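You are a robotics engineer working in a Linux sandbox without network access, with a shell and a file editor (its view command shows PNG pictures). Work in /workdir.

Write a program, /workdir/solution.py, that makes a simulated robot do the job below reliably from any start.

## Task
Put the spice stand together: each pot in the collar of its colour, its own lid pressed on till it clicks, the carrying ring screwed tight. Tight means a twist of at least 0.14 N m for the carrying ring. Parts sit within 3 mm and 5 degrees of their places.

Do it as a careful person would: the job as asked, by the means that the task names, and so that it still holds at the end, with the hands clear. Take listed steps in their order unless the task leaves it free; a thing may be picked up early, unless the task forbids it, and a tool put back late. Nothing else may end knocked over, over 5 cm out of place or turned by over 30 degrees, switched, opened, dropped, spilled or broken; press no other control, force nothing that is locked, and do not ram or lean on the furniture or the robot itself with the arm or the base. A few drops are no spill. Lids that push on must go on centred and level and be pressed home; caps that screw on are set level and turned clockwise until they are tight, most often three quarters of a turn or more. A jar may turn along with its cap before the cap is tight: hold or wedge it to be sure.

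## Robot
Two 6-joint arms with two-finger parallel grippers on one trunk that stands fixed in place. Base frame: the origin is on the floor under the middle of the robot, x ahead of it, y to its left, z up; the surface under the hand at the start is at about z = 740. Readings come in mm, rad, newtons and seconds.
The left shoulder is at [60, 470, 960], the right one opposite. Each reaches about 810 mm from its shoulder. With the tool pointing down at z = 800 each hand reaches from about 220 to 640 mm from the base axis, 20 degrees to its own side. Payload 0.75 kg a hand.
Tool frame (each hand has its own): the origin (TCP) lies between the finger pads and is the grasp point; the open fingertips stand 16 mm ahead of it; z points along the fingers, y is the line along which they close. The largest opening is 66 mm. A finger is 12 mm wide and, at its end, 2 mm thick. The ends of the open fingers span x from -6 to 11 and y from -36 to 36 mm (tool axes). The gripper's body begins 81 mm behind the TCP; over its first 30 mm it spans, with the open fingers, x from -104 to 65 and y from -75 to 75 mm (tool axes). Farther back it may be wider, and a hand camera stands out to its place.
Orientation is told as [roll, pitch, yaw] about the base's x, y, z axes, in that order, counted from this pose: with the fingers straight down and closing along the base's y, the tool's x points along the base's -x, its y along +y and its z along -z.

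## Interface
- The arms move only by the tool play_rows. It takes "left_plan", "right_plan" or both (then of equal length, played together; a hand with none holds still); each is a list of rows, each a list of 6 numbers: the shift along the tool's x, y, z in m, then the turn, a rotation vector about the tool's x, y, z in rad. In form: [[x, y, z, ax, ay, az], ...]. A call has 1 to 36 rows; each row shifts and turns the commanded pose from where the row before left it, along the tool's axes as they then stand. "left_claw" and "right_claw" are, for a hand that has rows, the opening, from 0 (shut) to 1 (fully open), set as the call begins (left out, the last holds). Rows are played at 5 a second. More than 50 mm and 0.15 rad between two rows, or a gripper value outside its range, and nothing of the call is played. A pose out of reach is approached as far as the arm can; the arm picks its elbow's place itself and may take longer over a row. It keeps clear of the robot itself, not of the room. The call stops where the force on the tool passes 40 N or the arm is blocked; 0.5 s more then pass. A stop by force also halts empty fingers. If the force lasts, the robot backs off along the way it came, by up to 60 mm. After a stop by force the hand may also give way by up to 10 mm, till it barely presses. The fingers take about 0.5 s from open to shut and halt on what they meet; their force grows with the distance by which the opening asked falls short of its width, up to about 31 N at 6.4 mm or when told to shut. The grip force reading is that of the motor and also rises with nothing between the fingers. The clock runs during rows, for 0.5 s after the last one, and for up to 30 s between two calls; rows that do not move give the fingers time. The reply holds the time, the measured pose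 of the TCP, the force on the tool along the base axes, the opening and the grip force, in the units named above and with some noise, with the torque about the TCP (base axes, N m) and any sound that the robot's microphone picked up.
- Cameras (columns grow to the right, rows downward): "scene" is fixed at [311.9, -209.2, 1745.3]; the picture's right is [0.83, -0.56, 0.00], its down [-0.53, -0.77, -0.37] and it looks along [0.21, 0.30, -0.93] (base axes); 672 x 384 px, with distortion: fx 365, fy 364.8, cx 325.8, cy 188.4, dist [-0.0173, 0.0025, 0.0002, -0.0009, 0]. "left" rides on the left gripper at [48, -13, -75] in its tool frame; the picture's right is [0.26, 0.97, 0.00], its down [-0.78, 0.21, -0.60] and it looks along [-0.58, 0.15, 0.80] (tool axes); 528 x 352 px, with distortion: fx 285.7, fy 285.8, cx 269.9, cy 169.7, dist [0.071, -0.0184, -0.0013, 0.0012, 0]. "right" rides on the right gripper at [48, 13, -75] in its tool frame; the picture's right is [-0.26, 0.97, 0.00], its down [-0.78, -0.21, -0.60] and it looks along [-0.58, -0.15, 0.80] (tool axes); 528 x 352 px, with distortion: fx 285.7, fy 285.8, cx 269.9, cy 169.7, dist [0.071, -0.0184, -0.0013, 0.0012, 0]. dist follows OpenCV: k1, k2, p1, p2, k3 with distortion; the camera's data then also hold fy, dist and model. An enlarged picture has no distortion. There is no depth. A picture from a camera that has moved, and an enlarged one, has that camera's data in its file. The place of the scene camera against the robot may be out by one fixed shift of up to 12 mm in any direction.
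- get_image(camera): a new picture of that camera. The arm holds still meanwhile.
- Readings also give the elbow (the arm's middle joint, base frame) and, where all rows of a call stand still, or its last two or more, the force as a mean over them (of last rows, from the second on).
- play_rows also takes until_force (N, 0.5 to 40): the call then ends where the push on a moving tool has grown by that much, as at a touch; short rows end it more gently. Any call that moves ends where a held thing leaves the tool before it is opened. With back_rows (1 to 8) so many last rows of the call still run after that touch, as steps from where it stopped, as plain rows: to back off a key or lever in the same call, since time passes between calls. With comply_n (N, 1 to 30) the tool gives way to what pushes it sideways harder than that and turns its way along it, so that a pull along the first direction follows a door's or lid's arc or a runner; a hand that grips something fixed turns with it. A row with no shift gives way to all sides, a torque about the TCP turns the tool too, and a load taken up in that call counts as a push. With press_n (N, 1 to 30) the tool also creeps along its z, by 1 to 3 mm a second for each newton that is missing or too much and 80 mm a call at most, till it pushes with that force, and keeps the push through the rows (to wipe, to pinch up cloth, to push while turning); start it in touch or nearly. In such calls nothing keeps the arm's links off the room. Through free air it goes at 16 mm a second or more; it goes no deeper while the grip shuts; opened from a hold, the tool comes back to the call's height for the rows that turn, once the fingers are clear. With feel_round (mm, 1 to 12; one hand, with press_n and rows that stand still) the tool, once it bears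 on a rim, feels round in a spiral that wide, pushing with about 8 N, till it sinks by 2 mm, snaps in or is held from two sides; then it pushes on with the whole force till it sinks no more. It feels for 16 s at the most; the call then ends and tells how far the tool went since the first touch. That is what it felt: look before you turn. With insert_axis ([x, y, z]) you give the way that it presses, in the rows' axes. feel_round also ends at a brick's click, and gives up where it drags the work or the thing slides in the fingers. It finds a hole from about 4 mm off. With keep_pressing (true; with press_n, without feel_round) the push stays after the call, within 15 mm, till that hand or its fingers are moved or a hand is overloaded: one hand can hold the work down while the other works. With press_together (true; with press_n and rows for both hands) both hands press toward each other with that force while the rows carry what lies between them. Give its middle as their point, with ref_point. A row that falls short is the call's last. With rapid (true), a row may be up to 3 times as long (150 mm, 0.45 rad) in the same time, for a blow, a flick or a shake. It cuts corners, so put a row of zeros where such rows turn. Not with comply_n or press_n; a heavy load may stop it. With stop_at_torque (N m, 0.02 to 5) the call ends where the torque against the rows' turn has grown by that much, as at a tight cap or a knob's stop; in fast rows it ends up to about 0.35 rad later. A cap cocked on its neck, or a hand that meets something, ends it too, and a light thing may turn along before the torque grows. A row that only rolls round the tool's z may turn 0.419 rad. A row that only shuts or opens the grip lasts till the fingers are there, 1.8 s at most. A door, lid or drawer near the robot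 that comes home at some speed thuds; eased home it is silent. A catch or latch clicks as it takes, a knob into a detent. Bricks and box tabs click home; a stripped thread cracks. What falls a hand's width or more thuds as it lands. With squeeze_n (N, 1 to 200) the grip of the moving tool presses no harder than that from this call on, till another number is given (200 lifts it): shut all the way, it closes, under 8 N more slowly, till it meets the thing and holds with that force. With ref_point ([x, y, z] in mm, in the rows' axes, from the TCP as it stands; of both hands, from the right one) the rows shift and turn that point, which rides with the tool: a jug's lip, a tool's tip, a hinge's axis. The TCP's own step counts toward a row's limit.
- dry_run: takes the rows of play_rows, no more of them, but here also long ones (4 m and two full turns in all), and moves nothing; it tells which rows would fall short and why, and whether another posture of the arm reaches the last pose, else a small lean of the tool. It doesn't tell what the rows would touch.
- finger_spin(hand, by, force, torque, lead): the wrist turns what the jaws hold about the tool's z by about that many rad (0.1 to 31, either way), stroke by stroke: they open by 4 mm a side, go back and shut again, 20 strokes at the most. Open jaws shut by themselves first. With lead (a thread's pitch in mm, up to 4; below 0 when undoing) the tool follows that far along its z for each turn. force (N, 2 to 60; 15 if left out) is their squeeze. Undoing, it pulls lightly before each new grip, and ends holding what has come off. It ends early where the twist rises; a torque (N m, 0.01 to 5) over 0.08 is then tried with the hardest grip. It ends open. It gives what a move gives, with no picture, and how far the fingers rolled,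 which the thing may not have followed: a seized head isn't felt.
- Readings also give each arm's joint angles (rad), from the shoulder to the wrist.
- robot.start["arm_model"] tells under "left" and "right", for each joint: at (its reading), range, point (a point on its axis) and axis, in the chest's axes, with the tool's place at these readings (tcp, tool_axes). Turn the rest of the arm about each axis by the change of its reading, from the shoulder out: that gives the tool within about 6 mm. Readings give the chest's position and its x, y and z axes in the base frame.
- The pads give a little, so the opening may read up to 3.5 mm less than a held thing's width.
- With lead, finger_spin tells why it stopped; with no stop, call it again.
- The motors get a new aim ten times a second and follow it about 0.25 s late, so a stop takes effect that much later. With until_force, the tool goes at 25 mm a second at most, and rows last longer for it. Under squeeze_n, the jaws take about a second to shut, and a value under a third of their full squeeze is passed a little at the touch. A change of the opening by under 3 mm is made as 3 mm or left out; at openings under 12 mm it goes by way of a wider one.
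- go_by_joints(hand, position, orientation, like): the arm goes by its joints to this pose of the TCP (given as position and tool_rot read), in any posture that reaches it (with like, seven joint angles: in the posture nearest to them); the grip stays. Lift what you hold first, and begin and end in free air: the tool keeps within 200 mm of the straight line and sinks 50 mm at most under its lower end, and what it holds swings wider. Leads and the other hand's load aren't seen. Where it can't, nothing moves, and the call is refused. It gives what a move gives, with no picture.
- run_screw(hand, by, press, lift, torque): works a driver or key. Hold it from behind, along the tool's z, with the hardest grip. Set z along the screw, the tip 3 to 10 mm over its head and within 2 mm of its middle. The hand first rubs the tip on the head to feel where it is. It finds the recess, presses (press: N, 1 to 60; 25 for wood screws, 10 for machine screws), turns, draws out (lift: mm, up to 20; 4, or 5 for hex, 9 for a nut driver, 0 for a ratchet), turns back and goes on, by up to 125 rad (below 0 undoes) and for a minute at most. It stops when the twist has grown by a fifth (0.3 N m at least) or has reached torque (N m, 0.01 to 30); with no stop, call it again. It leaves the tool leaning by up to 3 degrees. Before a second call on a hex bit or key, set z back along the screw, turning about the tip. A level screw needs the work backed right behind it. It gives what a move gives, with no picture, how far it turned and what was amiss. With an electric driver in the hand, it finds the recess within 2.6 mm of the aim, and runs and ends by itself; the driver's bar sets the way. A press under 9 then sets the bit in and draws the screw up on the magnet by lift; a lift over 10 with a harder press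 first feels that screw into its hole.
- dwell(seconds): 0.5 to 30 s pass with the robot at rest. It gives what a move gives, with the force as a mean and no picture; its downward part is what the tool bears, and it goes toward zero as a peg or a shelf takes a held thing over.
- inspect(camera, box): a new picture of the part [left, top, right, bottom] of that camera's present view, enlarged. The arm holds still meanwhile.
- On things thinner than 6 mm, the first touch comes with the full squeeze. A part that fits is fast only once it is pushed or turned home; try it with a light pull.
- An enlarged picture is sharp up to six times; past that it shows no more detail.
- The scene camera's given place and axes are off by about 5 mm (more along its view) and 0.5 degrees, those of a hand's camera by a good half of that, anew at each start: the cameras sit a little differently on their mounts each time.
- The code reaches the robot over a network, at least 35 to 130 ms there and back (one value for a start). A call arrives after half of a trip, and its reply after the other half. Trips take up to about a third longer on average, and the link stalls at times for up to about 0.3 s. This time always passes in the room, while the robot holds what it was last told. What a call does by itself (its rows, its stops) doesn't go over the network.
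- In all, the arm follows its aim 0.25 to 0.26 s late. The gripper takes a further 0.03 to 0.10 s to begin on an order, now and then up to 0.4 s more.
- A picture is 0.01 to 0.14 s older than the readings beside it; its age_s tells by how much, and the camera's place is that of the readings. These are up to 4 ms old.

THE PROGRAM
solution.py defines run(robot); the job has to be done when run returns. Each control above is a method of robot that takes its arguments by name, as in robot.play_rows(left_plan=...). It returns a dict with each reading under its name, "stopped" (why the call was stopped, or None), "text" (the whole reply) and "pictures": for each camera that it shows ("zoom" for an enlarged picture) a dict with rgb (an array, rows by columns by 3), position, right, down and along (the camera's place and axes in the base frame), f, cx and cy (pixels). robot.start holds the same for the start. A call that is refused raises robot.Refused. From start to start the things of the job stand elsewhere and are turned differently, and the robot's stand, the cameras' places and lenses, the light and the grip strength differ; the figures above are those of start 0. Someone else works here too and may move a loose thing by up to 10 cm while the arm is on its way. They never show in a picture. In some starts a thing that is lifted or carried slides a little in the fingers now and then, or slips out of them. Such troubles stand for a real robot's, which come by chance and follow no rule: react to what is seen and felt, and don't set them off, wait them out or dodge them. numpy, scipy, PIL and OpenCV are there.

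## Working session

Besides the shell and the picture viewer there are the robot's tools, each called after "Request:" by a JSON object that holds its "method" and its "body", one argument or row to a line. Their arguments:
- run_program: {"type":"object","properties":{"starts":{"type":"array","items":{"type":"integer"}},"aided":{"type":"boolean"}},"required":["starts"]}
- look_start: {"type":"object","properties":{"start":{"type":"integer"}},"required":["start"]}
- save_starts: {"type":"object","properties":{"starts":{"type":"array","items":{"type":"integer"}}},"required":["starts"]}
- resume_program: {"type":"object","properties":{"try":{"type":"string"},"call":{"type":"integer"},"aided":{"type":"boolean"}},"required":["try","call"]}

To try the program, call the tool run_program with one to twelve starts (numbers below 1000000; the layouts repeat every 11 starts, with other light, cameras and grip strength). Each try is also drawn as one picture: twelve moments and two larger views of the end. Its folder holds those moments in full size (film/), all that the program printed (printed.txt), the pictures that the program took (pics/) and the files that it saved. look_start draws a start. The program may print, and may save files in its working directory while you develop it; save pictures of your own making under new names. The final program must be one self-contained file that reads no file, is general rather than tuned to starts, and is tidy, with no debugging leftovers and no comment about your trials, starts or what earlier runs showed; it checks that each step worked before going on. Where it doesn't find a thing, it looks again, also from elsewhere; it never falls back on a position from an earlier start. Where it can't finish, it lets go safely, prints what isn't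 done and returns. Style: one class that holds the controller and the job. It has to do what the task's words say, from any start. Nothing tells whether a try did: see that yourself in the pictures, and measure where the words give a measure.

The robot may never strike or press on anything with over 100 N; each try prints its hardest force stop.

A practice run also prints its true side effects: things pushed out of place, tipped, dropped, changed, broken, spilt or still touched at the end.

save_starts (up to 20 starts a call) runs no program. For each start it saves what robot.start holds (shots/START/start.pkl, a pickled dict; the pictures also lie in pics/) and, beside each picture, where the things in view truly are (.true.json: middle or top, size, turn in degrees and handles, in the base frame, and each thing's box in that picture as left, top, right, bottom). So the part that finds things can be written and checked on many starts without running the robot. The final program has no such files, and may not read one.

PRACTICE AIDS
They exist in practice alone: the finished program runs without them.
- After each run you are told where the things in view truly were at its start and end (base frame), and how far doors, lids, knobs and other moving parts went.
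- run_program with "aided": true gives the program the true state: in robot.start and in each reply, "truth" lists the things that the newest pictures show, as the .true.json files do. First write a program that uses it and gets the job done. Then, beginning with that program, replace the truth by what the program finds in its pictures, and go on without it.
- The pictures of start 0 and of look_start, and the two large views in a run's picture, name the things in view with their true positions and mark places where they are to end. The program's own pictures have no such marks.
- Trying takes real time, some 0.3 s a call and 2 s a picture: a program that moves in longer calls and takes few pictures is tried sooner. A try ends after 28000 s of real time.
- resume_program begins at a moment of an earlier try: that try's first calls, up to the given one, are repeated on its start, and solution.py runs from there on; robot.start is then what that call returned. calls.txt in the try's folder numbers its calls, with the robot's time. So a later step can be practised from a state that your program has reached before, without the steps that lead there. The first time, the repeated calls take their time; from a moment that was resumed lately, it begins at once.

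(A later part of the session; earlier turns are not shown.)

```bash
cd /workdir && cat src/build.sh && cat src/a_geom.py && cat src/c_ctrl.py
```

```text
#!/bin/sh
# usage: src/build.sh [experiment]  -> solution.py  (lines marked #DBG are left out of the final build)
cd /workdir
if [ -n "$1" ]; then cat src/[a-y]_*.py dev/xbase.py dev/$1.py > solution.py; else cat src/[a-z]_*.py | grep -v '#DBG' > solution.py; fi
cat src/[a-y]_*.py dev/xbase.py > dev/lib.py
python3 -c "import ast;ast.parse(open('solution.py').read())"
"""Puts the spice stand together: pots into their collars, lids pressed on, carrying ring screwed tight.

Things are found by fitting their outlines to camera pictures. Every fit also feeds a Kalman filter
that learns how far the arms and cameras truly lie from their readings. Lengths are in mm, angles in rad.
"""
from collections import namedtuple
from contextlib import suppress
from functools import lru_cache
from itertools import product
from types import SimpleNamespace

import cv2
import numpy as np
from numpy.lib.stride_tricks import sliding_window_view
from numpy.linalg import inv, norm
from scipy.ndimage import gaussian_filter1d
from scipy.optimize import linear_sum_assignment
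from scipy.spatial.distance import cdist

DEG = np.pi / 180
UP = np.array([0.0, 0.0, 1.0])
ORIGIN = np.zeros(3)


# ---------------------------------------------------------------- rigid motions

def unit(v):
    return v / np.maximum(norm(v, axis=-1, keepdims=True), 1e-12)


def shift(x=0.0, y=0.0, z=0.0):
    pose = np.eye(4)
    pose[:3, 3] = x, y, z
    return pose


def turn(x=0.0, y=0.0, z=0.0):
    """The pose that turns by the rotation vector (x, y, z)."""
    pose = np.eye(4)
    pose[:3, :3] = cv2.Rodrigues(np.array([x, y, z], float))[0]
    return pose


def rotation_vector(pose):
    m = pose[:3, :3]
    axis = np.array([m[2, 1] - m[1, 2], m[0, 2] - m[2, 0], m[1, 0] - m[0, 1]]) / 2
    sine, cosine = norm(axis), (np.trace(m) - 1) / 2
    if cosine < -0.99:
        return cv2.Rodrigues(np.ascontiguousarray(m))[0].ravel()
    return axis * np.arctan2(sine, cosine) / max(sine, 1e-12)


def carry(pose, points):
    """Takes points out of a pose's frame; a stack of poses gives a stack of point lists."""
    return np.asarray(points, float) @ pose[..., :3, :3].swapaxes(-1, -2) + (pose[:, None] if pose.ndim > 2 else pose)[..., :3, 3]


def spins(count):
    """Turns about z that divide the circle evenly."""
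    return np.array([turn(z=2 * np.pi * k / count) for k in range(count)])


def nudge(pose, step, pivot=ORIGIN):
    """Shifts a pose by step[:3] and turns it by step[3:] about its own point `pivot`."""
    at = carry(pose, pivot)
    return shift(*(at + step[:3])) @ turn(*step[3:]) @ shift(*-at) @ pose


def difference(goal, pose, pivot=ORIGIN):
    """The step with which nudge() takes `pose` to `goal`."""
    return np.r_[carry(goal, pivot) - carry(pose, pivot), rotation_vector(goal @ inv(pose))]


def tilt_of(pose):
    return np.arccos(np.clip(pose[..., 2, 2], -1, 1))


def levelled(pose, pivot=ORIGIN):
    """The nearest pose whose z axis points straight up."""
    return nudge(pose, np.r_[ORIGIN, unit(np.cross(pose[:3, 2], UP)) * tilt_of(pose)], pivot)


def heading(vector):
    return np.arctan2(vector[..., 1], vector[..., 0])


# ---------------------------------------------------------------- the arms

HANDS = ("left", "right")
SHOULDER = {"left": np.array([60.0, 470.0, 960.0]), "right": np.array([60.0, -470.0, 960.0])}
JOINT_SIGN = {"left": np.array([-1, 1, 1, -1, 1, -1.0]), "right": np.ones(6)}
UPPER_ARM, FOREARM, WRIST_TO_TCP, ELBOW_CRANK = 305.94, 300.0, 200.0, 0.1974
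JOINT_LOW = np.array([-2.6, -0.42, 0.5, -2.3, 0.14, -2.98])
JOINT_HIGH = np.array([2.6, 1.21, 2.7, 2.3, 2.1, 2.98])
JOINT_STIFFNESS = np.array([60, 200, 200, 35, 40, 10.0])
FINGERS_DOWN = np.diag([-1.0, 1.0, -1.0, 1.0])
PLATE_FRONT, PLATE_TOP = 175.0, 838.0
OUTWARD_SWING = 0.4
FULL_OPENING, FINGERTIP = 66.0, np.array([2.5, 0.0, 16.0])


def nearer_hand(point):
    return "left" if point[1] > 0 else "right"


def joint_frames(hand, q):
    """The frame after each joint; the last one is the tool's."""
    links = (shift(*SHOULDER[hand]) @ turn(z=q[0]), turn(y=q[1] + ELBOW_CRANK),
             shift(z=UPPER_ARM) @ turn(y=q[2] - ELBOW_CRANK), turn(z=q[3]),
             shift(z=FOREARM) @ turn(y=q[4]), shift(z=WRIST_TO_TCP) @ turn(z=q[5]))
    frames = [links[0]]
    for link in links[1:]:
        frames.append(frames[-1] @ link)
    return frames


def forward(hand, q):
    return joint_frames(hand, q)[-1]


def jacobian(hand, q, point):
    """How a point that rides on the hand shifts and turns with each joint."""
    frames = joint_frames(hand, q)
    axes = np.array([frame[:3, k] for frame, k in zip(frames, (2, 1, 1, 2, 1, 2))])
    levers = point - np.array([frame[:3, 3] for frame in frames])
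    return np.vstack([np.cross(axes, levers).T, axes.T])


def inverse(hand, tool):
    """Joint angles with the elbow up and the wrist bent down, for one pose or a stack; NaN where out of reach."""
    wrist = tool[..., :3, 3] - WRIST_TO_TCP * tool[..., :3, 2] - SHOULDER[hand]
    cosine = (np.square(wrist).sum(axis=-1) - UPPER_ARM ** 2 - FOREARM ** 2) / (2 * UPPER_ARM * FOREARM)
    bend = np.arccos(np.where(np.abs(cosine) <= 1, cosine, np.nan))
    lean = np.arctan2(norm(wrist[..., :2], axis=-1), wrist[..., 2])
    lean = lean - np.arctan2(FOREARM * np.sin(bend), UPPER_ARM + FOREARM * cosine)
    out, c, s = unit(wrist * (1, 1, 0)), np.cos(lean + bend)[..., None], np.sin(lean + bend)[..., None]
    m = np.stack([c * out - s * UP, np.cross(UP, out), s * out + c * UP], axis=-2) @ tool[..., :3, :3]
    return np.stack([heading(wrist), lean - ELBOW_CRANK, bend + ELBOW_CRANK, heading(m[..., 2]), tilt_of(m),
                     np.arctan2(m[..., 2, 1], -m[..., 2, 0])], axis=-1)


def gaze(hand, point, distance, tilt, swing=0.0, roll=0.0):
    """The tool pose from which the hand's camera sees a point just past the fingertips."""
    facing = turn(z=heading(point - SHOULDER[hand]) + swing) @ turn(y=-tilt) @ FINGERS_DOWN @ turn(z=roll)
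    return shift(*point) @ facing @ shift(0.4 * distance - 48, 0, 75 - 0.92 * distance)


def pose_from_reading(position, rpy):
    return shift(*position) @ turn(z=rpy[2]) @ turn(y=rpy[1]) @ turn(x=rpy[0]) @ FINGERS_DOWN


def rpy_of(tool):
    m = tool @ FINGERS_DOWN
    return [float(np.arctan2(m[2, 1], m[2, 2])), float(-np.arcsin(m[2, 0])), float(heading(m[:3, 0]))]


def finger_corners(opening):
    """The corners of both fingers in the tool frame."""
    half = opening / 2
    one = [(x, half + y, z) for z, xs, ys in ((16, (-2.4, 7.3), (0, 2.8)), (-14, (-13, 13.5), (2.9, 16)),
                                              (-58, (-31, 31), (4, 30))) for x in xs for y in ys]
    return [np.array(one) * (1, side, 1) for side in (1, -1)]


@lru_cache
def hand_points(opening):
    """Points on the outside of a hand in the tool frame; the first eight are the fingertips' corners."""
    tip, middle, root = np.concatenate([corners.reshape(3, 4, 3) for corners in finger_corners(opening)], axis=1)
    fingers = [a + (b - a) * k for a, b in ((tip, middle), (middle, root)) for k in (0, 0.33, 0.67)] + [root]
    rail = product((-28, 28), range(-75, 76, 25), (-81, -111))
    camera = product((42, 66), (-25, 0, 25), (-70, -100))
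    housing = product((-104, -65), (-45, -15, 15, 45), (-81, -135))
    wrist = product((-40, 40), (-45, 45), (-135, -175, -215))
    return np.vstack(fingers + [list(rail), list(camera), list(housing), list(wrist)])


# ---------------------------------------------------------------- the controller and the job

TABLE_Z, BOARD_Z = 740.0, 750.0
LIFT = 65.0
NEAR_LOOK = shift(x=10, z=-50)
LEG_COST, MAKESHIFT_COST = 6.0, 50.0
CONTACT_FORCE = 11.0
RIMS = {"pot": 12.0, "lid": 6.0, "ring": 10.0}
WRIST_TURN = 2.85
TIGHT_READING = 0.33
LEAST_SCORE, GOOD_SCORE, PLAIN_EVIDENCE, LEAST_MERIT = 0.45, 0.6, 80.0, 28.0
WORKING_REACH, WORKING_ELBOW = 566.0, 0.72
MOST_FAILURES = 8
WORK_AREA, WALL_LINE = ((195, 780), (-540, 600)), 625.0
SWEEP = [np.array([x, y, BOARD_Z]) for x in (500, 290) for y in (110, 340, -110, -340)]

# Where a part is gripped, how wide it is there and how far to open; then, in degrees, how far the tool may lean
# about its closing line, how that line may be canted toward the part's axis, and the turns about that axis.
Grip = namedtuple("Grip", "at width opening leans cants spins", defaults=((0,), (0,)))
POT_GRIP = Grip((0, 0, 22), 48, 66, (0, 180))
WALL_GRIP = Grip((0, 23, 31), 0, 22, (0, 60))
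END_GRIP = Grip((0, -12, 19), 38, 54, (0, 10), (90,))
KNOB_GRIP = Grip((0, 0, 20.5), 15, 36, (0, 50))
FLANGE_GRIP = Grip((0, 0, 6.5), 49, 60, (60, 180))
EDGE_GRIP = Grip((0, -17, 5.5), 11, 30, (0, 20), (70, 90, 110))
RIM_GRIP = Grip((0, -20, 5.5), 7, 21, (0, 30), (60, 75, 90, 105, 120))
STEM_GRIP = Grip((0, 0, 32), 9, 26, (40, 140), spins=(65, 78, 90, 102, 115))
ROLLED_STEM_GRIP = Grip((0, 0, 36), 9, 26, (50, 130), spins=(0, 20, 40, 52, 128, 140, 160))
LOOP_GRIP = Grip((0, 0, 77), 40, 62, (0, 0), spins=(90,))
LEANING_LOOP_GRIP = Grip((0, 0, 78), 40, 52, (5, 130), (-35, 0, 35), (90,))
FACE_GRIP = Grip((0, 0, 79), 4.5, 20, (0, 120))
TOP_GRIP = Grip((0, 0, 94.3), 6, 20, (0, 45), (90,))
FOOT_GRIP = Grip((0, 0, 3), 26, 38, (60, 180), spins=range(0, 180, 20))
WRENCH_GRIP = Grip((0, 0, 81), 4.5, 62, (0, 0))
STUD_GRIP = Grip((0, 0, 28), 6, 26, (0, 45))

# The grips with which ways are planned, the first being the one to fit the part with; the makeshift ones
# serve to get a part out of an awkward place.
GRIPS = {"pot": (POT_GRIP,), "lid": (KNOB_GRIP, FLANGE_GRIP), "ring": (LOOP_GRIP, STEM_GRIP), "stand": (STUD_GRIP,)}
MAKESHIFT_GRIPS = {"pot": (WALL_GRIP, END_GRIP), "lid": (EDGE_GRIP, RIM_GRIP), "stand": (),
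                   "ring": (ROLLED_STEM_GRIP, LEANING_LOOP_GRIP, FACE_GRIP, TOP_GRIP, FOOT_GRIP)}

# The turns about its axis that leave a part's grips as they are, and the tilts (degrees) at which it may
# be let go on the way, each with the tilt that it then comes to rest at.
SYMMETRY = {"pot": spins(24), "lid": spins(24), "ring": spins(2), "stand": spins(24)}
RELEASES = {"pot": ((0, 0), (30, 0), (90, 90)), "lid": ((0, 0), (35, 0), (55, 0), (134, 134)),
            "ring": ((0, 0), (95.4, 95.4))}

# The tilts at which a thing may be found, each with the step and the range of its turns (all in degrees);
# on top of the stand, a part may also be propped up at other tilts.
ATTITUDES = {"stand": ((0, 10, 90),), "pot": ((0, 1, 1), (22, 60, 360), (90, 20, 360), (180, 1, 1)),
             "lid": ((0, 1, 1), (22, 60, 360), (134, 30, 360)), "ring": ((0, 30, 180), (95.4, 8, 360))}
PROPPED = {"pot": ((45, 30, 360), (68, 20, 360), (112, 20, 360)),
           "lid": ((45, 30, 360), (68, 30, 360), (90, 20, 360), (112, 30, 360), (157, 60, 360), (180, 1, 1)),
           "ring": ((20, 15, 360), (40, 10, 360), (65, 8, 360), (125, 8, 360))}


@lru_cache
def grasp_poses(grip):
    """A grip's tool poses in the part's frame; the fingertips pass the gripped point by 3 mm."""
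    leans = [lean for lean in range(-175, 181, 5) if grip.leans[0] <= abs(lean) <= grip.leans[1]]
    pinch = (FINGERTIP - 3 * UP) * (grip is not WRENCH_GRIP, 1, 1)
    return np.array([turn(z=spin * DEG) @ shift(*grip.at) @ turn(x=cant * DEG) @ turn(y=lean * DEG) @ FINGERS_DOWN
                     @ shift(*-pinch) for spin, cant, lean in product(grip.spins, grip.cants, leans)])


def resting(shape, point, attitude):
    """The pose in which a shape in this attitude touches a level surface on the near side of a point."""
    corners = carry(attitude, shape.hull)
    return shift(*(point - (corners[:, 0].max(), carry(attitude, shape.middle)[1], corners[:, 2].min()))) @ attitude


def attitudes(tilts, yaw=0.0):
    return [turn(z=yaw + (spin - (span - step) / 2) * DEG) @ turn(x=tilt * DEG)
            for tilt, step, span in tilts for spin in range(0, span, step)]


def grid(pitch):
    """Points at the board's height all over the work area."""
    return np.array(list(product(*(np.arange(low, high + 1, pitch) for low, high in WORK_AREA), [BOARD_Z])))


def cheapest(options):
    """The option of least cost, or None if all costs are infinite."""
    return min((option for option in options if np.isfinite(option.cost)), key=lambda option: option.cost, default=None)


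class SpiceStandJob:
    def __init__(self, robot):
        self.robot, self.reading = robot, robot.start
        self.lens = {camera: make_view(camera, picture) for camera, picture in robot.start["pictures"].items()}
        self.told_mount = {hand: inv(self.told_tool(hand)) @ self.lens[hand].told for hand in HANDS}
        self.aim = {hand: self.joints(hand) for hand in HANDS}
        self.way = {hand: np.ones(6) for hand in HANDS}
        self.lead = {hand: np.array([[-3, -43, -9, -3, -3, -3], [3, -6, 3, 3, 3, 3]]) / 1000 for hand in HANDS}
        self.held, self.unknowns, self.sounds = {}, [], ""
        self.spread = np.zeros((0, 0))
        self.offsets = {hand: self.unknown(np.array([1, 1.5, 1.5, 3, 3, 1]) * DEG, angles=np.zeros(6)) for hand in HANDS}
        self.base = {hand: self.unknown([4, 4, 2] + [0.1 * DEG] * 3) for hand in HANDS}
        self.mount = {hand: self.unknown([3, 3, 7] + [0.35 * DEG] * 3) for hand in HANDS}
        self.mount["scene"] = self.unknown([9, 9, 14] + [0.5 * DEG] * 3)
        self.last_looked = {hand: self.joints(hand) for hand in HANDS}
        self.stand, *self.parts = [self.add_thing(shape) for shape in [STAND] + [POT] * 4 + [LID] * 4 + [RING]]
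        self.home, self.back_line, self.collar_colours, self.mirages = None, WORK_AREA[0][1], None, []

    # ------------------------------------------------------------ where things truly are

    def unknown(self, doubt, **fields):
        """Adds six unknowns to the filter: the errors of a pose, or of an arm's joint readings."""
        first = len(self.spread)
        self.spread = np.pad(self.spread, (0, 6))
        entry = SimpleNamespace(**{"pose": np.eye(4), "pivot": ORIGIN, "angles": None, **fields}, rows=slice(first, first + 6))
        self.unknowns.append(entry)
        self.doubt(entry, doubt)
        return entry

    def doubt(self, entry, doubt):
        self.spread[entry.rows, :] = self.spread[:, entry.rows] = 0
        self.loosen(entry, doubt)

    def loosen(self, entry, doubt):
        self.spread[entry.rows, entry.rows] += np.diag(np.square(doubt))

    def add_thing(self, shape):
        """A thing is `found` once its pose is roughly known, and `checked` once a hand's camera has seen it there.

        A part is `fast` once it has been pushed or turned home, and has a `seat` once it was seen to sit there.
        """
        return self.unknown(np.zeros(6), shape=shape, kind=shape.name, pivot=shape.middle, found=False, checked=False,
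                            colour=None, tints=np.zeros((len(shape.paints), 4)), fast=False, seat=None, failures=0)

    def suppose(self, thing, pose):
        """Starts a thing's pose afresh; one that is nearly upright is taken to stand level."""
        if thing is self.stand:
            thing.pose = shift(*pose[:2, 3], BOARD_Z) @ turn(z=heading(pose[:3, 0]))
< truncated lines 318-387 >
...hand)

        def lever(arm):
            return np.block([[np.eye(3), np.cross(arm, np.eye(3))], [np.zeros((3, 3)), np.eye(3)]])

        def residual():
            camera = self.camera_pose(view)
            point, axes = carry(camera @ fit.seen, thing.pivot), np.kron(np.eye(2), camera[:3, :3])
            blocks = [(thing, -np.eye(6)), (mount, axes @ lever(carry(fit.seen, thing.pivot)))]
            if hand in HANDS:
                blocks += [(self.base[hand], lever(point)),
                           (self.offsets[hand], jacobian(hand, self.joints(hand) + self.offsets[hand].angles, point))]
            return difference(camera @ fit.seen, thing.pose, thing.pivot), blocks

        distance, ray = norm(carry(fit.seen, thing.pivot)), unit(carry(fit.seen, thing.pivot))
        floor = np.diag([0.15 ** 2] * 3 + [(0.25 / thing.shape.size) ** 2] * 3)
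        floor[:3, :3] += np.outer(ray, ray) * (0.2 * distance / thing.shape.size) ** 2
        information = fit.information @ inv(np.eye(6) + floor @ fit.information)
        axes = np.kron(np.eye(2), self.camera_pose(view)[:3, :3])
        information = axes @ information @ axes.T
        sensible = self.filter_update(residual, information, gate=7)
        if not sensible:
            self.suppose(thing, self.camera_pose(view) @ fit.seen)
            sensible = self.filter_update(residual, information, gate=10)
        self.ride()
        return sensible

    def ride(self):
        """Keeps the parts that are in their seats with the stand."""
        for thing in self.seated():
            thing.pose = self.stand.pose @ thing.seat

    def seated(self):
        return [thing for thing in self.parts if thing.seat is not None]

    def loose(self):
        return [thing for thing in self.parts if thing.seat is None]

    def standing_about(self):
        """The parts that rest at a known place."""
        return [thing for thing in self.parts if thing.found and all(hold.thing is not thing for hold in self.held.values())]

    def learn_mount(self, hand, fit):
        mount, point = self.mount[hand], carry(fit.seen, FINGERTIP)

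        def residual():
            block = np.zeros((6, 6))
            block[:3] = np.hstack([np.eye(3), np.cross(point, np.eye(3))])
            misfit = carry(mount.pose, point) - carry(inv(self.told_mount[hand]), FINGERTIP)
            return np.r_[misfit, ORIGIN], [(mount, block)]

        self.filter_update(residual, np.diag([0.3 ** -2, 0.3 ** -2, 0.6 ** -2, 0, 0, 0]))

    # ------------------------------------------------------------ moving

    def call(self, control, **arguments):
        reply = getattr(self.robot, control)(**arguments)
        if "left_position" in reply:
            self.reading = reply
        self.sounds += reply["text"]
        return reply

    def play(self, hand, rows, opening=None, **options):
        """Plays rows, in several calls if need be; False if the arm was stopped."""
        if opening is not None:
            options[hand + "_claw"] = float(np.clip(opening / FULL_OPENING, 0, 1))
        for first in range(0, len(rows), 36):
            reply = self.call("play_rows", **{hand + "_plan": np.array(rows[first:first + 36], float).tolist()}, **options)
            if reply["stopped"]:
                self.aim[hand] = self.joints(hand)
                return False
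            if "out of reach" in reply["text"]:
                self.anchor(hand)
                return False
        return True

    def wait(self, hand, rows=3, **options):
        return self.play(hand, np.zeros((rows, 6)), **options)

    def drive(self, hand, aims, pace=40.0, rest=1, **options):
        """Takes the motors' aim through these joint angles at `pace` mm a row or less."""
        path = [self.aim[hand]]
        for end in aims:
            fine = np.linspace(path[-1], end, 2 + int(np.abs(end - path[-1]).max() / 0.05))
            steps = np.array([difference(forward(hand, b), forward(hand, a)) for a, b in zip(fine[:-1], fine[1:])])
            rows = np.max([norm(steps[:, :3], axis=1) / pace, norm(steps[:, 3:], axis=1) / 0.135,
                           np.abs(np.diff(fine, axis=0)).max(axis=1) / 0.2], axis=0) + 1e-9
            marks = np.linspace(0, rows.sum(), int(rows.sum()) + 2)[1:]
            path += list(np.column_stack([np.interp(marks, np.r_[0, rows.cumsum()], angles) for angles in fine.T]))
        poses = [forward(hand, q) for q in path]
        moves = [inv(a) @ b for a, b in zip(poses[:-1], poses[1:])] + [np.eye(4)] * rest
        self.aim[hand] = aims[-1]
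        return self.play(hand, [np.r_[move[:3, 3] / 1000, rotation_vector(move)] for move in moves], **options)

    def leading(self, hand, q):
        """The aim that brings the joints to q against their friction, given the way each is going."""
        return q + np.where(self.way[hand] > 0, self.lead[hand][1], self.lead[hand][0])

    def follow(self, hand, path, free=True, **options):
        """Moves through joint angles; a move through free air also updates the leads."""
        before, aims = self.joints(hand), []
        turned, last = np.zeros(6, bool), before
        for q in path:
            way = np.where(np.abs(q - last) > 0.002, np.sign(q - last), self.way[hand])
            slack = way != self.way[hand]
            turned |= slack
            self.way[hand] = way
            if slack[1:3].any() and np.abs(q - last).max() > 0.02:
                aims.append(self.leading(hand, last))
            aims.append(self.leading(hand, q))
            last = q
        done = self.drive(hand, aims, **options)
        if done and free and not self.touching(hand):
            if np.abs(last - self.joints(hand)).max() > 0.07:
                self.anchor(hand)
            else:
                self.learn_leads(hand, last, turned & (np.abs(last - before).max() < 0.1))
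        return done

    def learn_leads(self, hand, wanted, one_sided):
        """Adjusts the leads by how far the joints have come to rest from where they were wanted."""
        error, lead = 0.6 * np.clip(wanted - self.joints(hand), -0.02, 0.02), self.lead[hand]
        for side, way in enumerate((-1, 1)):
            lead[side] += error * np.where(self.way[hand] == way, 1, np.where(one_sided, 0.3, 1))
        overlap = np.maximum(lead[0] - lead[1], 0) / 2
        lead += np.outer([-1, 1], overlap)

    def anchor(self, hand):
        """Sets the motors' aim to where the arm is, so that it is known again."""
        self.aim[hand] = self.joints(hand) + self.lead[hand].mean(axis=0)
        pose = forward(hand, self.aim[hand])
        with suppress(self.robot.Refused):
            self.call("go_by_joints", hand=hand, position=pose[:3, 3].tolist(), orientation=rpy_of(pose),
                      like=np.insert(self.aim[hand] * JOINT_SIGN[hand], 2, 0).tolist())

    def glide(self, hand, goal, **options):
        """Moves the tool in a straight line, as far as that doesn't stretch the arm out."""
        start = self.tool(hand)
        step = difference(goal, start)
        count = int(max(norm(step[:3]) / 20, norm(step[3:]) / 0.1)) + 1
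        path = [self.solve(hand, nudge(start, step * (k + 1) / count)) for k in range(count)]
        path = np.unwrap([self.joints(hand)] + [q for q in path if q[2] > JOINT_LOW[2] - 0.05], axis=0)[1:]
        return len(path) > 0 and self.follow(hand, list(path), **options)

    def edge_over(self, hand, step, rows=1, **options):
        """Shifts the motors' aim by a small step in base axes, whatever the tool rests on."""
        aim = forward(hand, self.aim[hand])
        moved = inverse(hand, shift(*step) @ aim)
        return np.isfinite(moved).all() and self.drive(hand, [moved], max(norm(step) / rows, 0.1) + 0.01, **options)

    def press(self, hand, newtons, aside=(0, 0)):
        """Leans on what the tool rests on by so much more, straight down, by winding up the soft joints."""
        levers = jacobian(hand, self.joints(hand), carry(self.told_tool(hand), FINGERTIP))
        step = np.linalg.lstsq(levers, np.r_[aside, np.zeros(4)], rcond=1e-4)[0]
        return self.drive(hand, [self.aim[hand] + step - newtons * levers[2] / 1000 / JOINT_STIFFNESS], 4)

    def settle(self, hand, goal, within=0.7, height=2.5, point=FINGERTIP):
        """Brings a point of the tool right over its goal, making do with less the longer it takes."""
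        for leeway in (1, 1, 1.1, 1.25, 1.4, 1.6, 1.8, 2, 2.3, 2.6):
            miss = difference(goal, self.tool(hand), point) / leeway
            if self.stopped() or self.touching(hand) and miss[2] < 0:
                break
            if abs(miss[2]) > height or norm(miss[:2]) > 3 or norm(miss[3:]) > 2 * DEG:
                self.glide(hand, shift(z=-0.3 * height * np.sign(miss[2])) @ goal, pace=8)
            elif norm(miss[:2]) > within:
                self.edge_over(hand, np.r_[miss[:2] * leeway, 0])
            else:
                return True
        return False

    def stopped(self):
        return bool(self.reading.get("stopped"))

    def opening(self, hand):
        return self.reading[hand + "_grip_width"]

    def borne(self, hand):
        """The force with which the tool is held up."""
        return self.reading[hand + "_wrist_force"][2]

    def touching(self, hand):
        return self.borne(hand) > CONTACT_FORCE

    # ------------------------------------------------------------ looking

    def view(self, camera, box=None):
        """An undistorted picture of a part of the camera's view, or of all of it."""
        box = np.r_[0, 0, self.lens[camera].size] if box is None else box
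        reply = self.call("inspect", camera=camera, box=[int(side) for side in box])
        return make_view(camera, reply["pictures"]["zoom"])

    def view_of(self, camera, point, radius):
        """An enlarged picture of what lies within `radius` of a point, as far as the camera takes it in."""
        lens = self.lens[camera]
        local = carry(inv(self.camera_now(camera)), point)
        share = 2 * radius * lens.f * norm(local) / max(local[2], 1) ** 2 / lens.size[1]
        half = lens.size / 2 * np.clip(share, 1 / 6, 1)
        pixel = np.clip(project(lens, local), half, lens.size - half)
        return self.view(camera, np.r_[pixel - half, pixel + half])

    def cover(self, view, thing):
        """Notes what may stand between the camera and this thing."""
        hand, to_camera = view.camera, inv(self.camera_pose(view))
        if hand in HANDS:
            to_hand = inv(self.camera_on_hand(hand))
            view.covers = [(carry(to_hand, corners), 0) for corners in finger_corners(self.opening(hand))]
        if thing is not self.stand:
            view.known = known_edges(view, self.stand.shape, to_camera @ self.stand.pose)
            view.screen = self.stand.shape, inv(to_camera @ self.stand.pose)
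        others = [(other.shape, other.pose) for other in self.standing_about()
                  if other is not thing and (other.seat is None or other.kind == "ring")]
        others += [(hold.thing.shape, self.tool(holder) @ hold.pose) for holder, hold in self.held.items()]
        hulls = [carry(to_camera @ pose, shape.hull) for shape, pose in others]
        plate = list(product((PLATE_FRONT - 60, PLATE_FRONT), thing.pose[1, 3] + np.array([-70, 70]), [PLATE_TOP]))
        covers = [(corners, norm(corners.mean(axis=0))) for corners in hulls] + [(carry(to_camera, plate), 0)]
        view.covers += [cover for cover in covers if cover[0][:, 2].min() > 10]

    def sight(self, camera, thing, reach, others=(), thorough=False):
        """Looks for a resting thing within `reach` of its supposed pose or of other poses, and learns from it.

        A thorough look tries every attitude if those give no good fit, and therefore asks more of a fit.
        """
        shape = thing.shape
        view = self.view_of(camera, carry(thing.pose, thing.pivot), shape.size + reach)
        self.cover(view, thing)
        pose = self.camera_pose(view)
        guesses = inv(pose) @ [thing.pose, *others]
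        fits = search(view, shape, guesses, reach, 0.6 * reach, 1.5 if thing is self.stand else 1.0)
        if thorough and strongest(fits, pose).score < GOOD_SCORE:
            fits += hunt(view, shape, carry(guesses[0], shape.middle), reach)
        fit = strongest([fit for fit in fits if thing is self.stand or self.credible(thing, pose @ fit.seen, fit.evidence)], pose)
        self.trace(view, thing, fit)  #DBG
        if fit is None or fit.score < LEAST_SCORE + 0.1 * (thorough and self.on_stand(thing)):
            return False
        if thorough and fit.score * fit.evidence < LEAST_MERIT or not self.learn(view, thing, fit):
            return False
        if shape.paints:
            thing.tints += tints(view, shape, fit.seen)
        return True

    def credible(self, thing, pose, evidence):
        """Whether a part can have this pose: not where another one is, and, unless it shows plainly, not afloat or sunk."""
        middle, lowest = carry(pose, thing.pivot), carry(pose, thing.shape.hull)[:, 2].min()
        if any(norm(middle - carry(other.pose, other.pivot)) < (30 if other.shape is thing.shape else 12)
               for other in self.standing_about() if other is not thing and other.checked):
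            return False
        off_middle = norm((middle - self.stand.pose[:3, 3])[:2])
        low, high = BOARD_Z - 2 if off_middle < 75 else TABLE_Z - 10, BOARD_Z + (80 if off_middle < 125 else 7)
        return evidence > 1.25 * PLAIN_EVIDENCE or low < lowest < high and middle[0] < self.back_line + 20

    def sight_held(self, hand):
        """Finds how the held thing sits in the fingers, if it shows clearly enough."""
        grip, to_camera = self.held[hand], inv(self.camera_on_hand(hand))
        shape = grip.thing.shape
        view = self.view(hand)
        view.covers = [(carry(to_camera, corners), 0) for corners in finger_corners(self.opening(hand))]
        pinch = carry(inv(grip.pose), FINGERTIP)
        guesses = [to_camera @ nudge(grip.pose, np.array([0, 0, 0, 0, tip * DEG, 0]), pinch) for tip in (0, -6, 6, -14, 14)]
        fit = strongest(search(view, shape, guesses, 8, 6, 0.75), self.camera_now(hand))
        if fit.score < GOOD_SCORE:
            others = [to_camera @ nudge(grip.pose, np.array([0, 0, 0, 0, tip * DEG, 0]), pinch) for tip in range(-60, 61, 6)]
            fit = strongest([fit] + search(view, shape, others, 16, 12, keep=20), self.camera_now(hand))
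        self.trace(view, grip.thing, fit)  #DBG
        if fit.score > LEAST_SCORE + 0.02 * min(norm(difference(fit.seen, guesses[0], shape.middle)[:3]), 6):
            grip.pose = inv(to_camera) @ fit.seen

    def calibrate_mount(self, hand):
        view = self.view(hand)
        fit = fit_fingers(view, inv(self.camera_on_hand(hand)), self.opening(hand))
        self.trace(view, None, fit)  #DBG
        if fit.score > 0.4:
            self.learn_mount(hand, fit)
        return fit.score > 0.4
```

```bash
cd /workdir && cat src/d_plan.py
```

```text
    # ------------------------------------------------------------ planning

    def obstacles(self, *skip):
        """Upright cylinders (x, y, radius, top) round all resting things but those in `skip`."""
        x, y, z = self.stand.pose[:3, 3]
        cylinders = [(x, y, 91, z + COLLAR_FLOOR), (x, y, 15, z + BOSS_TOP)]
        cylinders += [(cx, cy, 28, top) for cx, cy, top in carry(self.stand.pose, [(*at, COLLAR_TOP) for at in COLLARS])]
        for thing in [self.stand] + self.standing_about():
            if any(thing is other for other in skip):
                continue
            corners, middle = carry(thing.pose, thing.shape.hull), carry(thing.pose, thing.pivot)
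            radius = 4 if thing is self.stand else norm((corners - middle)[:, :2], axis=1).max()
            if thing.kind == "lid" and tilt_of(thing.pose) < 5 * DEG:
                cylinders += [(*middle[:2], radius, thing.pose[2, 3] + 10), (*middle[:2], 7.5, corners[:, 2].max())]
            else:
                cylinders.append((*middle[:2], radius, corners[:, 2].max()))
        return np.array(cylinders)

    def clearance(self, points, obstacles):
        """The least distance from a list of points to the obstacles, the leaflet, the wall and the robot's base plate."""
        x, y, z = np.moveaxis(points, -1, 0)
        room = np.min([self.back_line + 0.5 * (z - TABLE_Z) - x, WALL_LINE - y,
                       np.maximum(x - PLATE_FRONT - 4, z - PLATE_TOP - 15)], axis=0)
        for cx, cy, radius, top in obstacles:
            room = np.minimum(room, np.maximum(np.hypot(x - cx, y - cy) - radius, z - top))
        return room.min(axis=-1)

    def strain(self, hand, tools):
        """How near to its joints' limits the arm comes at each pose; infinite beyond them."""
        q = self.solve(hand, tools)
        margin = np.minimum(q - JOINT_LOW, JOINT_HIGH - q) / (0.15, 0.15, 0.25, 0.8, 0.6, 0.6)
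        strain = 2 * np.square(np.maximum(1 - margin, 0)).sum(axis=-1) + 0.05 * np.abs(q[..., [3, 5]]).sum(axis=-1)
        outward = q[..., 0] * np.sign(SHOULDER[hand][1])
        return np.where((margin >= 0).all(axis=-1) & (outward < OUTWARD_SWING), strain, np.inf)

    def pose_costs(self, hand, tools, opening, obstacles, floor):
        """The cost of working at each tool pose; infinite where the hand has no room or no way in.

        A nearly straight arm is shunned, because its joints' friction then reads as a large force.
        """
        costs = np.full(tools.shape[:-2], np.inf)
        usable = (tools[..., 2, 2] < -np.cos(53 * DEG)) & (np.abs(tools[..., 2, 1]) < 0.5)
        tools = tools[usable]
        strain = np.max([self.strain(hand, way) for way in (tools, tools @ NEAR_LOOK, shift(z=LIFT) @ tools)], axis=0)
        usable[usable], tools, strain = np.isfinite(strain), tools[np.isfinite(strain)], strain[np.isfinite(strain)]
        points = carry(tools, hand_points(opening))
        room = np.min([self.clearance(points, obstacles), self.clearance(points - 25 * tools[:, None, :3, 2], obstacles),
                       points[:, 24:, 2].min(axis=1) - max(floor, BOARD_Z), 8 * (points[:, :8, 2].min(axis=1) - floor + 1)],
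                      axis=0)
        tilt, glance = np.pi - tilt_of(tools), np.pi - tilt_of(tools @ self.told_mount[hand])
        stretch = np.maximum(WORKING_ELBOW - self.solve(hand, tools)[:, 2], 0)
        cost = strain + (stretch / 0.06) ** 2 + (tilt / (25 * DEG)) ** 2 + (glance / (55 * DEG)) ** 2 + 8 * tools[:, 2, 1] ** 2
        costs[usable] = np.where(room < 0, np.inf, cost + 4 * np.maximum(1 - room / 14, 0) ** 2)
        return costs

    def berth(self, thing, poses, grips, extra=0.0, is_seat=False, skip=()):
        """A place where a thing can rest, in any of these poses, with the cost of each hand's grasps there."""
        berth = SimpleNamespace(poses=poses, is_seat=is_seat, extra=extra, onward=0.0 if is_seat else np.inf,
                                obstacles=self.obstacles(thing, *skip), floor=carry(poses[0], thing.shape.hull)[:, 2].min())
        berth.costs = {(hand, grip): self.pose_costs(hand, poses[:, None] @ grasp_poses(grip), grip.opening, berth.obstacles,
                                                     berth.floor) for hand, grip in product(HANDS, grips)}
        return berth

    def seat_of(self, thing):
        """Where a part belongs, in the stand's frame."""
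        if thing.kind == "ring":
            return shift(z=BOSS_TOP)
        if thing.kind == "lid" and self.pot_under(thing):
            return shift(*self.pot_under(thing)[0].seat[:2, 3], COLLAR_FLOOR + LID_SEAT)
        return shift(*COLLARS[self.collar_colours.index(thing.colour)], COLLAR_FLOOR + LID_SEAT * (thing.kind == "lid"))

    def pot_under(self, thing):
        """A list of the seated pot of this thing's colour, if there is one."""
        return [other for other in self.seated() if other.kind == "pot" and other.colour == thing.colour]

    def free_spots(self, thing):
        """Clear spots on the table just in front of the board: one in the middle and one to each side."""
        obstacles, spots = self.obstacles(thing), []
        for middle in (0, 110, -140):
            row = [np.array([self.home[0, 3] - 188, middle + y, TABLE_Z]) for y in (0, 35, -35, 70, -70)]
            spots += [spot for spot in row
                      if self.clearance(spot[None] - (thing.shape.size, 0, 0), obstacles) > thing.shape.size + 15][:1]
        return spots

    def berths(self, thing):
        """A part's seat and the places where it may be put down on the way, each with the cost from there on."""
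        grips = GRIPS[thing.kind]
        berths = [self.berth(thing, self.stand.pose @ self.seat_of(thing) @ spins(24), grips[:1], is_seat=True,
                             skip=self.pot_under(thing) + [self.stand])]
        for spot in self.free_spots(thing):
            upright = self.berth(thing, resting(thing.shape, spot, np.eye(4)) @ spins(24), grips)
            upright.ends_as = upright
            berths.append(upright)
            for tilt, final_tilt in RELEASES[thing.kind][1:] if thing.kind == "ring" or tilt_of(thing.pose) > 45 * DEG else ():
                for attitude in attitudes([(tilt, 30, 360)], 15 * DEG):
                    poses = resting(thing.shape, spot, attitude) @ SYMMETRY[thing.kind]
                    berths.append(self.berth(thing, poses, grips, 3 + (tilt - final_tilt) / 10))
                    berths[-1].ends_as = berths[-1] if final_tilt else upright
        for _ in range(3):
            onward = self.onward_costs(berths)
            for berth in berths[1:]:
                legs = [(costs.min(axis=0) + onward[key]).min() for key, costs in berth.ends_as.costs.items()]
                berth.onward = LEG_COST + berth.extra + min(legs)
        return berths

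    @staticmethod
    def onward_costs(berths):
        """For each hand and grasp, the cost of the best way on once the part is held like that."""
        onward = {}
        for berth in berths:
            for key, costs in berth.costs.items():
                onward[key] = np.minimum(onward.get(key, np.inf), costs.min(axis=0) + berth.onward)
        return onward

    def best_grasp(self, thing, hands=HANDS):
        """The grasp with which the best way to the thing's seat begins, or else a makeshift one, or None."""
        variants, options = SYMMETRY[thing.kind], []
        onward = {} if thing is self.stand else self.onward_costs(self.berths(thing))
        source = self.berth(thing, thing.pose @ variants, GRIPS[thing.kind] + MAKESHIFT_GRIPS[thing.kind])
        for (hand, grip), costs in source.costs.items():
            costs = costs + np.minimum(onward.get((hand, grip), np.inf), MAKESHIFT_COST)
            variant, grasp = np.unravel_index(costs.argmin(), costs.shape)
            if hand in hands:
                options.append(SimpleNamespace(cost=costs.min(), hand=hand, grip=grip,
                                               local=variants[variant] @ grasp_poses(grip)[grasp]))
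        return cheapest(options)

    def best_placing(self, hand, aside=False):
        """Where and in which pose the held thing is best put next, or None; `aside` rules out its seat."""
        hold, options = self.held[hand], []
        for berth in self.berths(hold.thing)[aside:]:
            if (hand, hold.grip) in berth.costs:
                costs = self.pose_costs(hand, berth.poses @ inv(hold.pose), hold.grip.opening, berth.obstacles, berth.floor)
                options.append(SimpleNamespace(cost=costs.min() + berth.onward, pose=berth.poses[costs.argmin()],
                                               is_seat=berth.is_seat))
        return cheapest(options) or cheapest(self.makeshift_placing(hand, spot) for spot in self.free_spots(hold.thing))

    def makeshift_placing(self, hand, spot):
        """The way to lay the held thing on the table from which it has the least far to tip over."""
        hold = self.held[hand]
        tools = [turn(z=heading(spot - SHOULDER[hand])) @ turn(y=-tilt * DEG) @ FINGERS_DOWN @ roll
                 for tilt in range(0, 41, 10) for roll in spins(12)]
        poses = np.array([resting(hold.thing.shape, spot, tool @ hold.pose) for tool in tools])
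        falls = np.min([np.abs(tilt_of(poses) / DEG - rest) for _, rest in RELEASES[hold.thing.kind]], axis=0)
        costs = falls / 5 + self.pose_costs(hand, poses @ inv(hold.pose), hold.grip.opening, self.obstacles(), TABLE_Z - 3)
        return SimpleNamespace(cost=costs.min(), pose=poses[costs.argmin()], is_seat=False)

    def travel(self, hand, tool):
        """Goes to a pose through free air, higher up where something is in the way."""
        start, goal = self.joints(hand), self.solve(hand, tool)
        if not np.isfinite(goal).all():
            return False
        points = hand_points(self.opening(hand))
        if hand in self.held:
            points = np.vstack([points, carry(self.held[hand].pose, self.held[hand].thing.shape.hull)])
        obstacles, base, offsets = self.obstacles(), self.base[hand].pose, self.offsets[hand].angles

        def room(a, b):
            clouds = carry(np.array([base @ forward(hand, q + offsets) for q in np.linspace(a, b, 25)]), points)
            return np.minimum(self.clearance(clouds, obstacles), clouds[..., 2].min(axis=1) - BOARD_Z)

        def raised(q, by):
            return np.clip(q + by * np.array([0, -1.4, 0.6, 0, 0.8, 0]), JOINT_LOW, JOINT_HIGH) if by else q

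        direct = room(start, goal)
        if direct.min() > min(18, direct[0] - 1, direct[-1] - 1):
            return self.follow(hand, [goal], rest=2)
        rise = next((by for by in (0.05, 0.1, 0.2, 0.3) if room(raised(start, by), raised(goal, by)).min() > 18), 0.4)
        return self.follow(hand, [raised(start, rise), raised(goal, rise), goal], rest=2)

    def face(self, hand, point, distance, swing=0.0, roll=0.0):
        """Takes the hand to where its camera has a good view of a point."""
        choices = np.array(list(product((1, 1.2, 1.5, 1.9), np.arange(0, 46, 5) * DEG)))
        tools = np.array([gaze(hand, point, distance * far, tilt, swing, roll) for far, tilt in choices])
        points = carry(tools, hand_points(FULL_OPENING))
        room = np.minimum(self.clearance(points, self.obstacles()), points[..., 2].min(axis=1) - BOARD_Z - 20)
        costs = np.where(room > 25, self.strain(hand, tools) + 6 * choices[:, 0] + ((choices[:, 1] - 0.15) / 0.45) ** 2, np.inf)
        return np.isfinite(costs.min()) and self.travel(hand, tools[costs.argmin()])

    def park(self, hand, inward=0.0):
        """Takes the hand aside; `inward` swings it from there toward the robot's middle."""
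        tool = shift(*SHOULDER[hand]) @ turn(z=-inward * np.sign(SHOULDER[hand][1])) @ shift(280, 0, 20) @ FINGERS_DOWN
        if np.abs(self.solve(hand, tool) - self.joints(hand)).max() > 0.15:
            self.travel(hand, tool)

    def clear_view(self, other_way=False):
        """Parks both hands where they hide nothing of the board from the scene camera, or else the other way."""
        eye = self.camera_now("scene")[:3, 3]
        for hand in HANDS:
            ray = SHOULDER[hand] + (280, 0, 20 + WRIST_TO_TCP) - eye
            x, y, _ = eye + ray * (BOARD_Z - eye[2]) / ray[2]
            self.park(hand, 65 * DEG if (x > 340 and abs(y) < 570) != other_way else 0)

    def take_turn(self, hand):
        """Makes room for a hand to work, and opens it."""
        self.park(HANDS[hand == "left"])
        if self.opening(hand) < FULL_OPENING - 2:
            self.wait(hand, 1, opening=FULL_OPENING)

    def calibrate(self, hand):
        """Learns the errors of an arm and its camera from its own fingers and three views of the stand."""
        self.take_turn(hand)
        seen = 0
        for swing, roll in ((0, 0), (-30, -25), (30, 25)):
            if self.face(hand, carry(self.stand.pose, self.stand.pivot), 230, swing * DEG, roll * DEG):
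                if not seen:
                    self.calibrate_mount(hand)
                tips = () if seen else tipped(STAND, self.stand.pose, 4 * DEG)
                seen += self.sight(hand, self.stand, 15 if seen else 40, tips)
        return seen >= 2

    # ------------------------------------------------------------ handling

    def locate(self, camera, thing, reach=30.0):
        """Looks for a thing that may have moved, turned or tipped."""
        self.suppose(thing, thing.pose)
        if thing is self.stand:
            return self.sight(camera, thing, reach, [thing.pose @ turn(z=spin * DEG) for spin in range(-40, 41, 10) if spin])
        rest = levelled(thing.pose, thing.pivot) if tilt_of(thing.pose) < 35 * DEG else thing.pose
        others = tipped(thing.shape, rest, 10 * DEG) + tipped(thing.shape, rest, 22 * DEG)[1:]
        return self.sight(camera, thing, reach, others, thorough=True)

    def visit(self, hand, thing, looks=None):
        """Has a good look at a thing, from other sides too if it doesn't show from the first.

        The more often its place has been looked at in vain, the farther round the looks begin.
        """
        self.take_turn(hand)
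        swings = np.roll((0, 30, -30, 55, -55), -self.misses(thing.shape, carry(thing.pose, thing.pivot))) * DEG
        looks = looks or (3 if self.on_stand(thing) else 2)
        thing.checked = any(self.face(hand, carry(thing.pose, thing.pivot), 190, swing, swing) and self.locate(hand, thing)
                            for swing in swings[:looks])
        if not thing.checked:
            self.missed(thing)
        return thing.checked

    def missed(self, thing):
        """Notes that a thing is not where it seemed to be."""
        thing.checked = False
        self.mirages.append((thing.shape, carry(thing.pose, thing.pivot)))

    def misses(self, shape, point):
        """How often a thing of this shape has been sought in vain near a point."""
        return sum(seemed is shape and norm((point - at)[:2]) < 25 for seemed, at in self.mirages)

    def grip(self, thing, hands=HANDS):
        """Looks at a thing from afar and from near and shuts the fingers on it; returns the grasp, or None."""
        grasp = self.best_grasp(thing, hands)
        if grasp is None:
            self.missed(thing)
            return None
        hand = grasp.hand
        grasp = self.best_grasp(thing, [hand]) if self.visit(hand, thing) else None
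        if grasp is None:
            return None
        self.wait(hand, 1, opening=grasp.grip.opening)
        if not (self.travel(hand, thing.pose @ grasp.local @ NEAR_LOOK) and (self.sight(hand, thing, 8) or thing.failures > 1)):
            return None
        tool = thing.pose @ grasp.local
        self.settle(hand, tool @ shift(z=-28), 2.5, 5)
        self.settle(hand, tool, 1.2, 1.5)
        self.wait(hand, 5, opening=0)
        if not 0.45 * grasp.grip.width <= self.opening(hand) < grasp.grip.width + 3.5:
            self.let_go(hand, grasp.grip.opening)
            self.missed(thing)
            return None
        return grasp

    def take(self, thing):
        """Grips a part; returns the hand that has it, or None."""
        grasp = self.grip(thing)
        if grasp is None:
            return None
        in_hand = inv(self.tool(grasp.hand)) @ thing.pose
        in_hand = shift(y=-carry(in_hand, grasp.grip.at)[1]) @ in_hand
        self.held[grasp.hand] = SimpleNamespace(thing=thing, pose=in_hand, grip=grasp.grip)
        return grasp.hand

    def lift(self, hand):
        self.glide(hand, shift(z=LIFT) @ self.tool(hand), pace=20)
        return self.check_hold(hand)

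    def check_hold(self, hand):
        """Whether the part is still in the fingers; if so, looks how it sits there."""
        if self.holding(hand):
            self.sight_held(hand)
        return self.holding(hand)

    def holding(self, hand):
        return self.opening(hand) >= 0.45 * self.held[hand].grip.width

    def let_go(self, hand, opening=None):
        """Opens the fingers and draws them back."""
        if hand in self.held:
            hold = self.held.pop(hand)
            self.suppose(hold.thing, self.tool(hand) @ hold.pose)
            opening = hold.grip.opening
        if self.touching(hand):
            self.anchor(hand)
        self.wait(hand, 4, opening=opening)
        tool = self.tool(hand)
        self.glide(hand, tool @ shift(z=-25), pace=15, rest=0)
        self.glide(hand, tool @ NEAR_LOOK)

    def put_down(self, hand, pose):
        """Sets the held part down on the table."""
        hold = self.held[hand]
        if not (self.travel(hand, shift(z=LIFT) @ pose @ inv(hold.pose)) and self.holding(hand)):
            return False
        self.glide(hand, shift(z=20) @ pose @ inv(hold.pose))
        if not self.check_hold(hand):
            return False
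        goal = pose @ inv(hold.pose)
        self.settle(hand, shift(z=7) @ goal, 3, 3)
        if not self.touching(hand):
            self.glide(hand, shift(z=-2) @ goal, free=False, pace=4, rest=2)
        self.let_go(hand)
        hold.thing.checked = self.locate(hand, hold.thing, 12) or self.visit(hand, hold.thing)
        return hold.thing.checked

    def unload(self):
        """Empties the hands after a step has failed: what is still held is put down, what fell is lost."""
        for hand, hold in list(self.held.items()):
            if self.holding(hand):
                height = BOARD_Z + 100 - carry(self.tool(hand) @ hold.pose, hold.thing.shape.hull)[:, 2].min()
                self.glide(hand, shift(z=max(height, 0)) @ self.tool(hand), pace=20)
                placing = self.best_placing(hand, aside=True)
                if placing:
                    self.put_down(hand, placing.pose)
            if hand in self.held:
                if self.holding(hand):
                    self.glide(hand, shift(z=-110) @ self.tool(hand), free=False, pace=5, until_force=10)
                self.let_go(hand)
                hold.thing.checked = False
```

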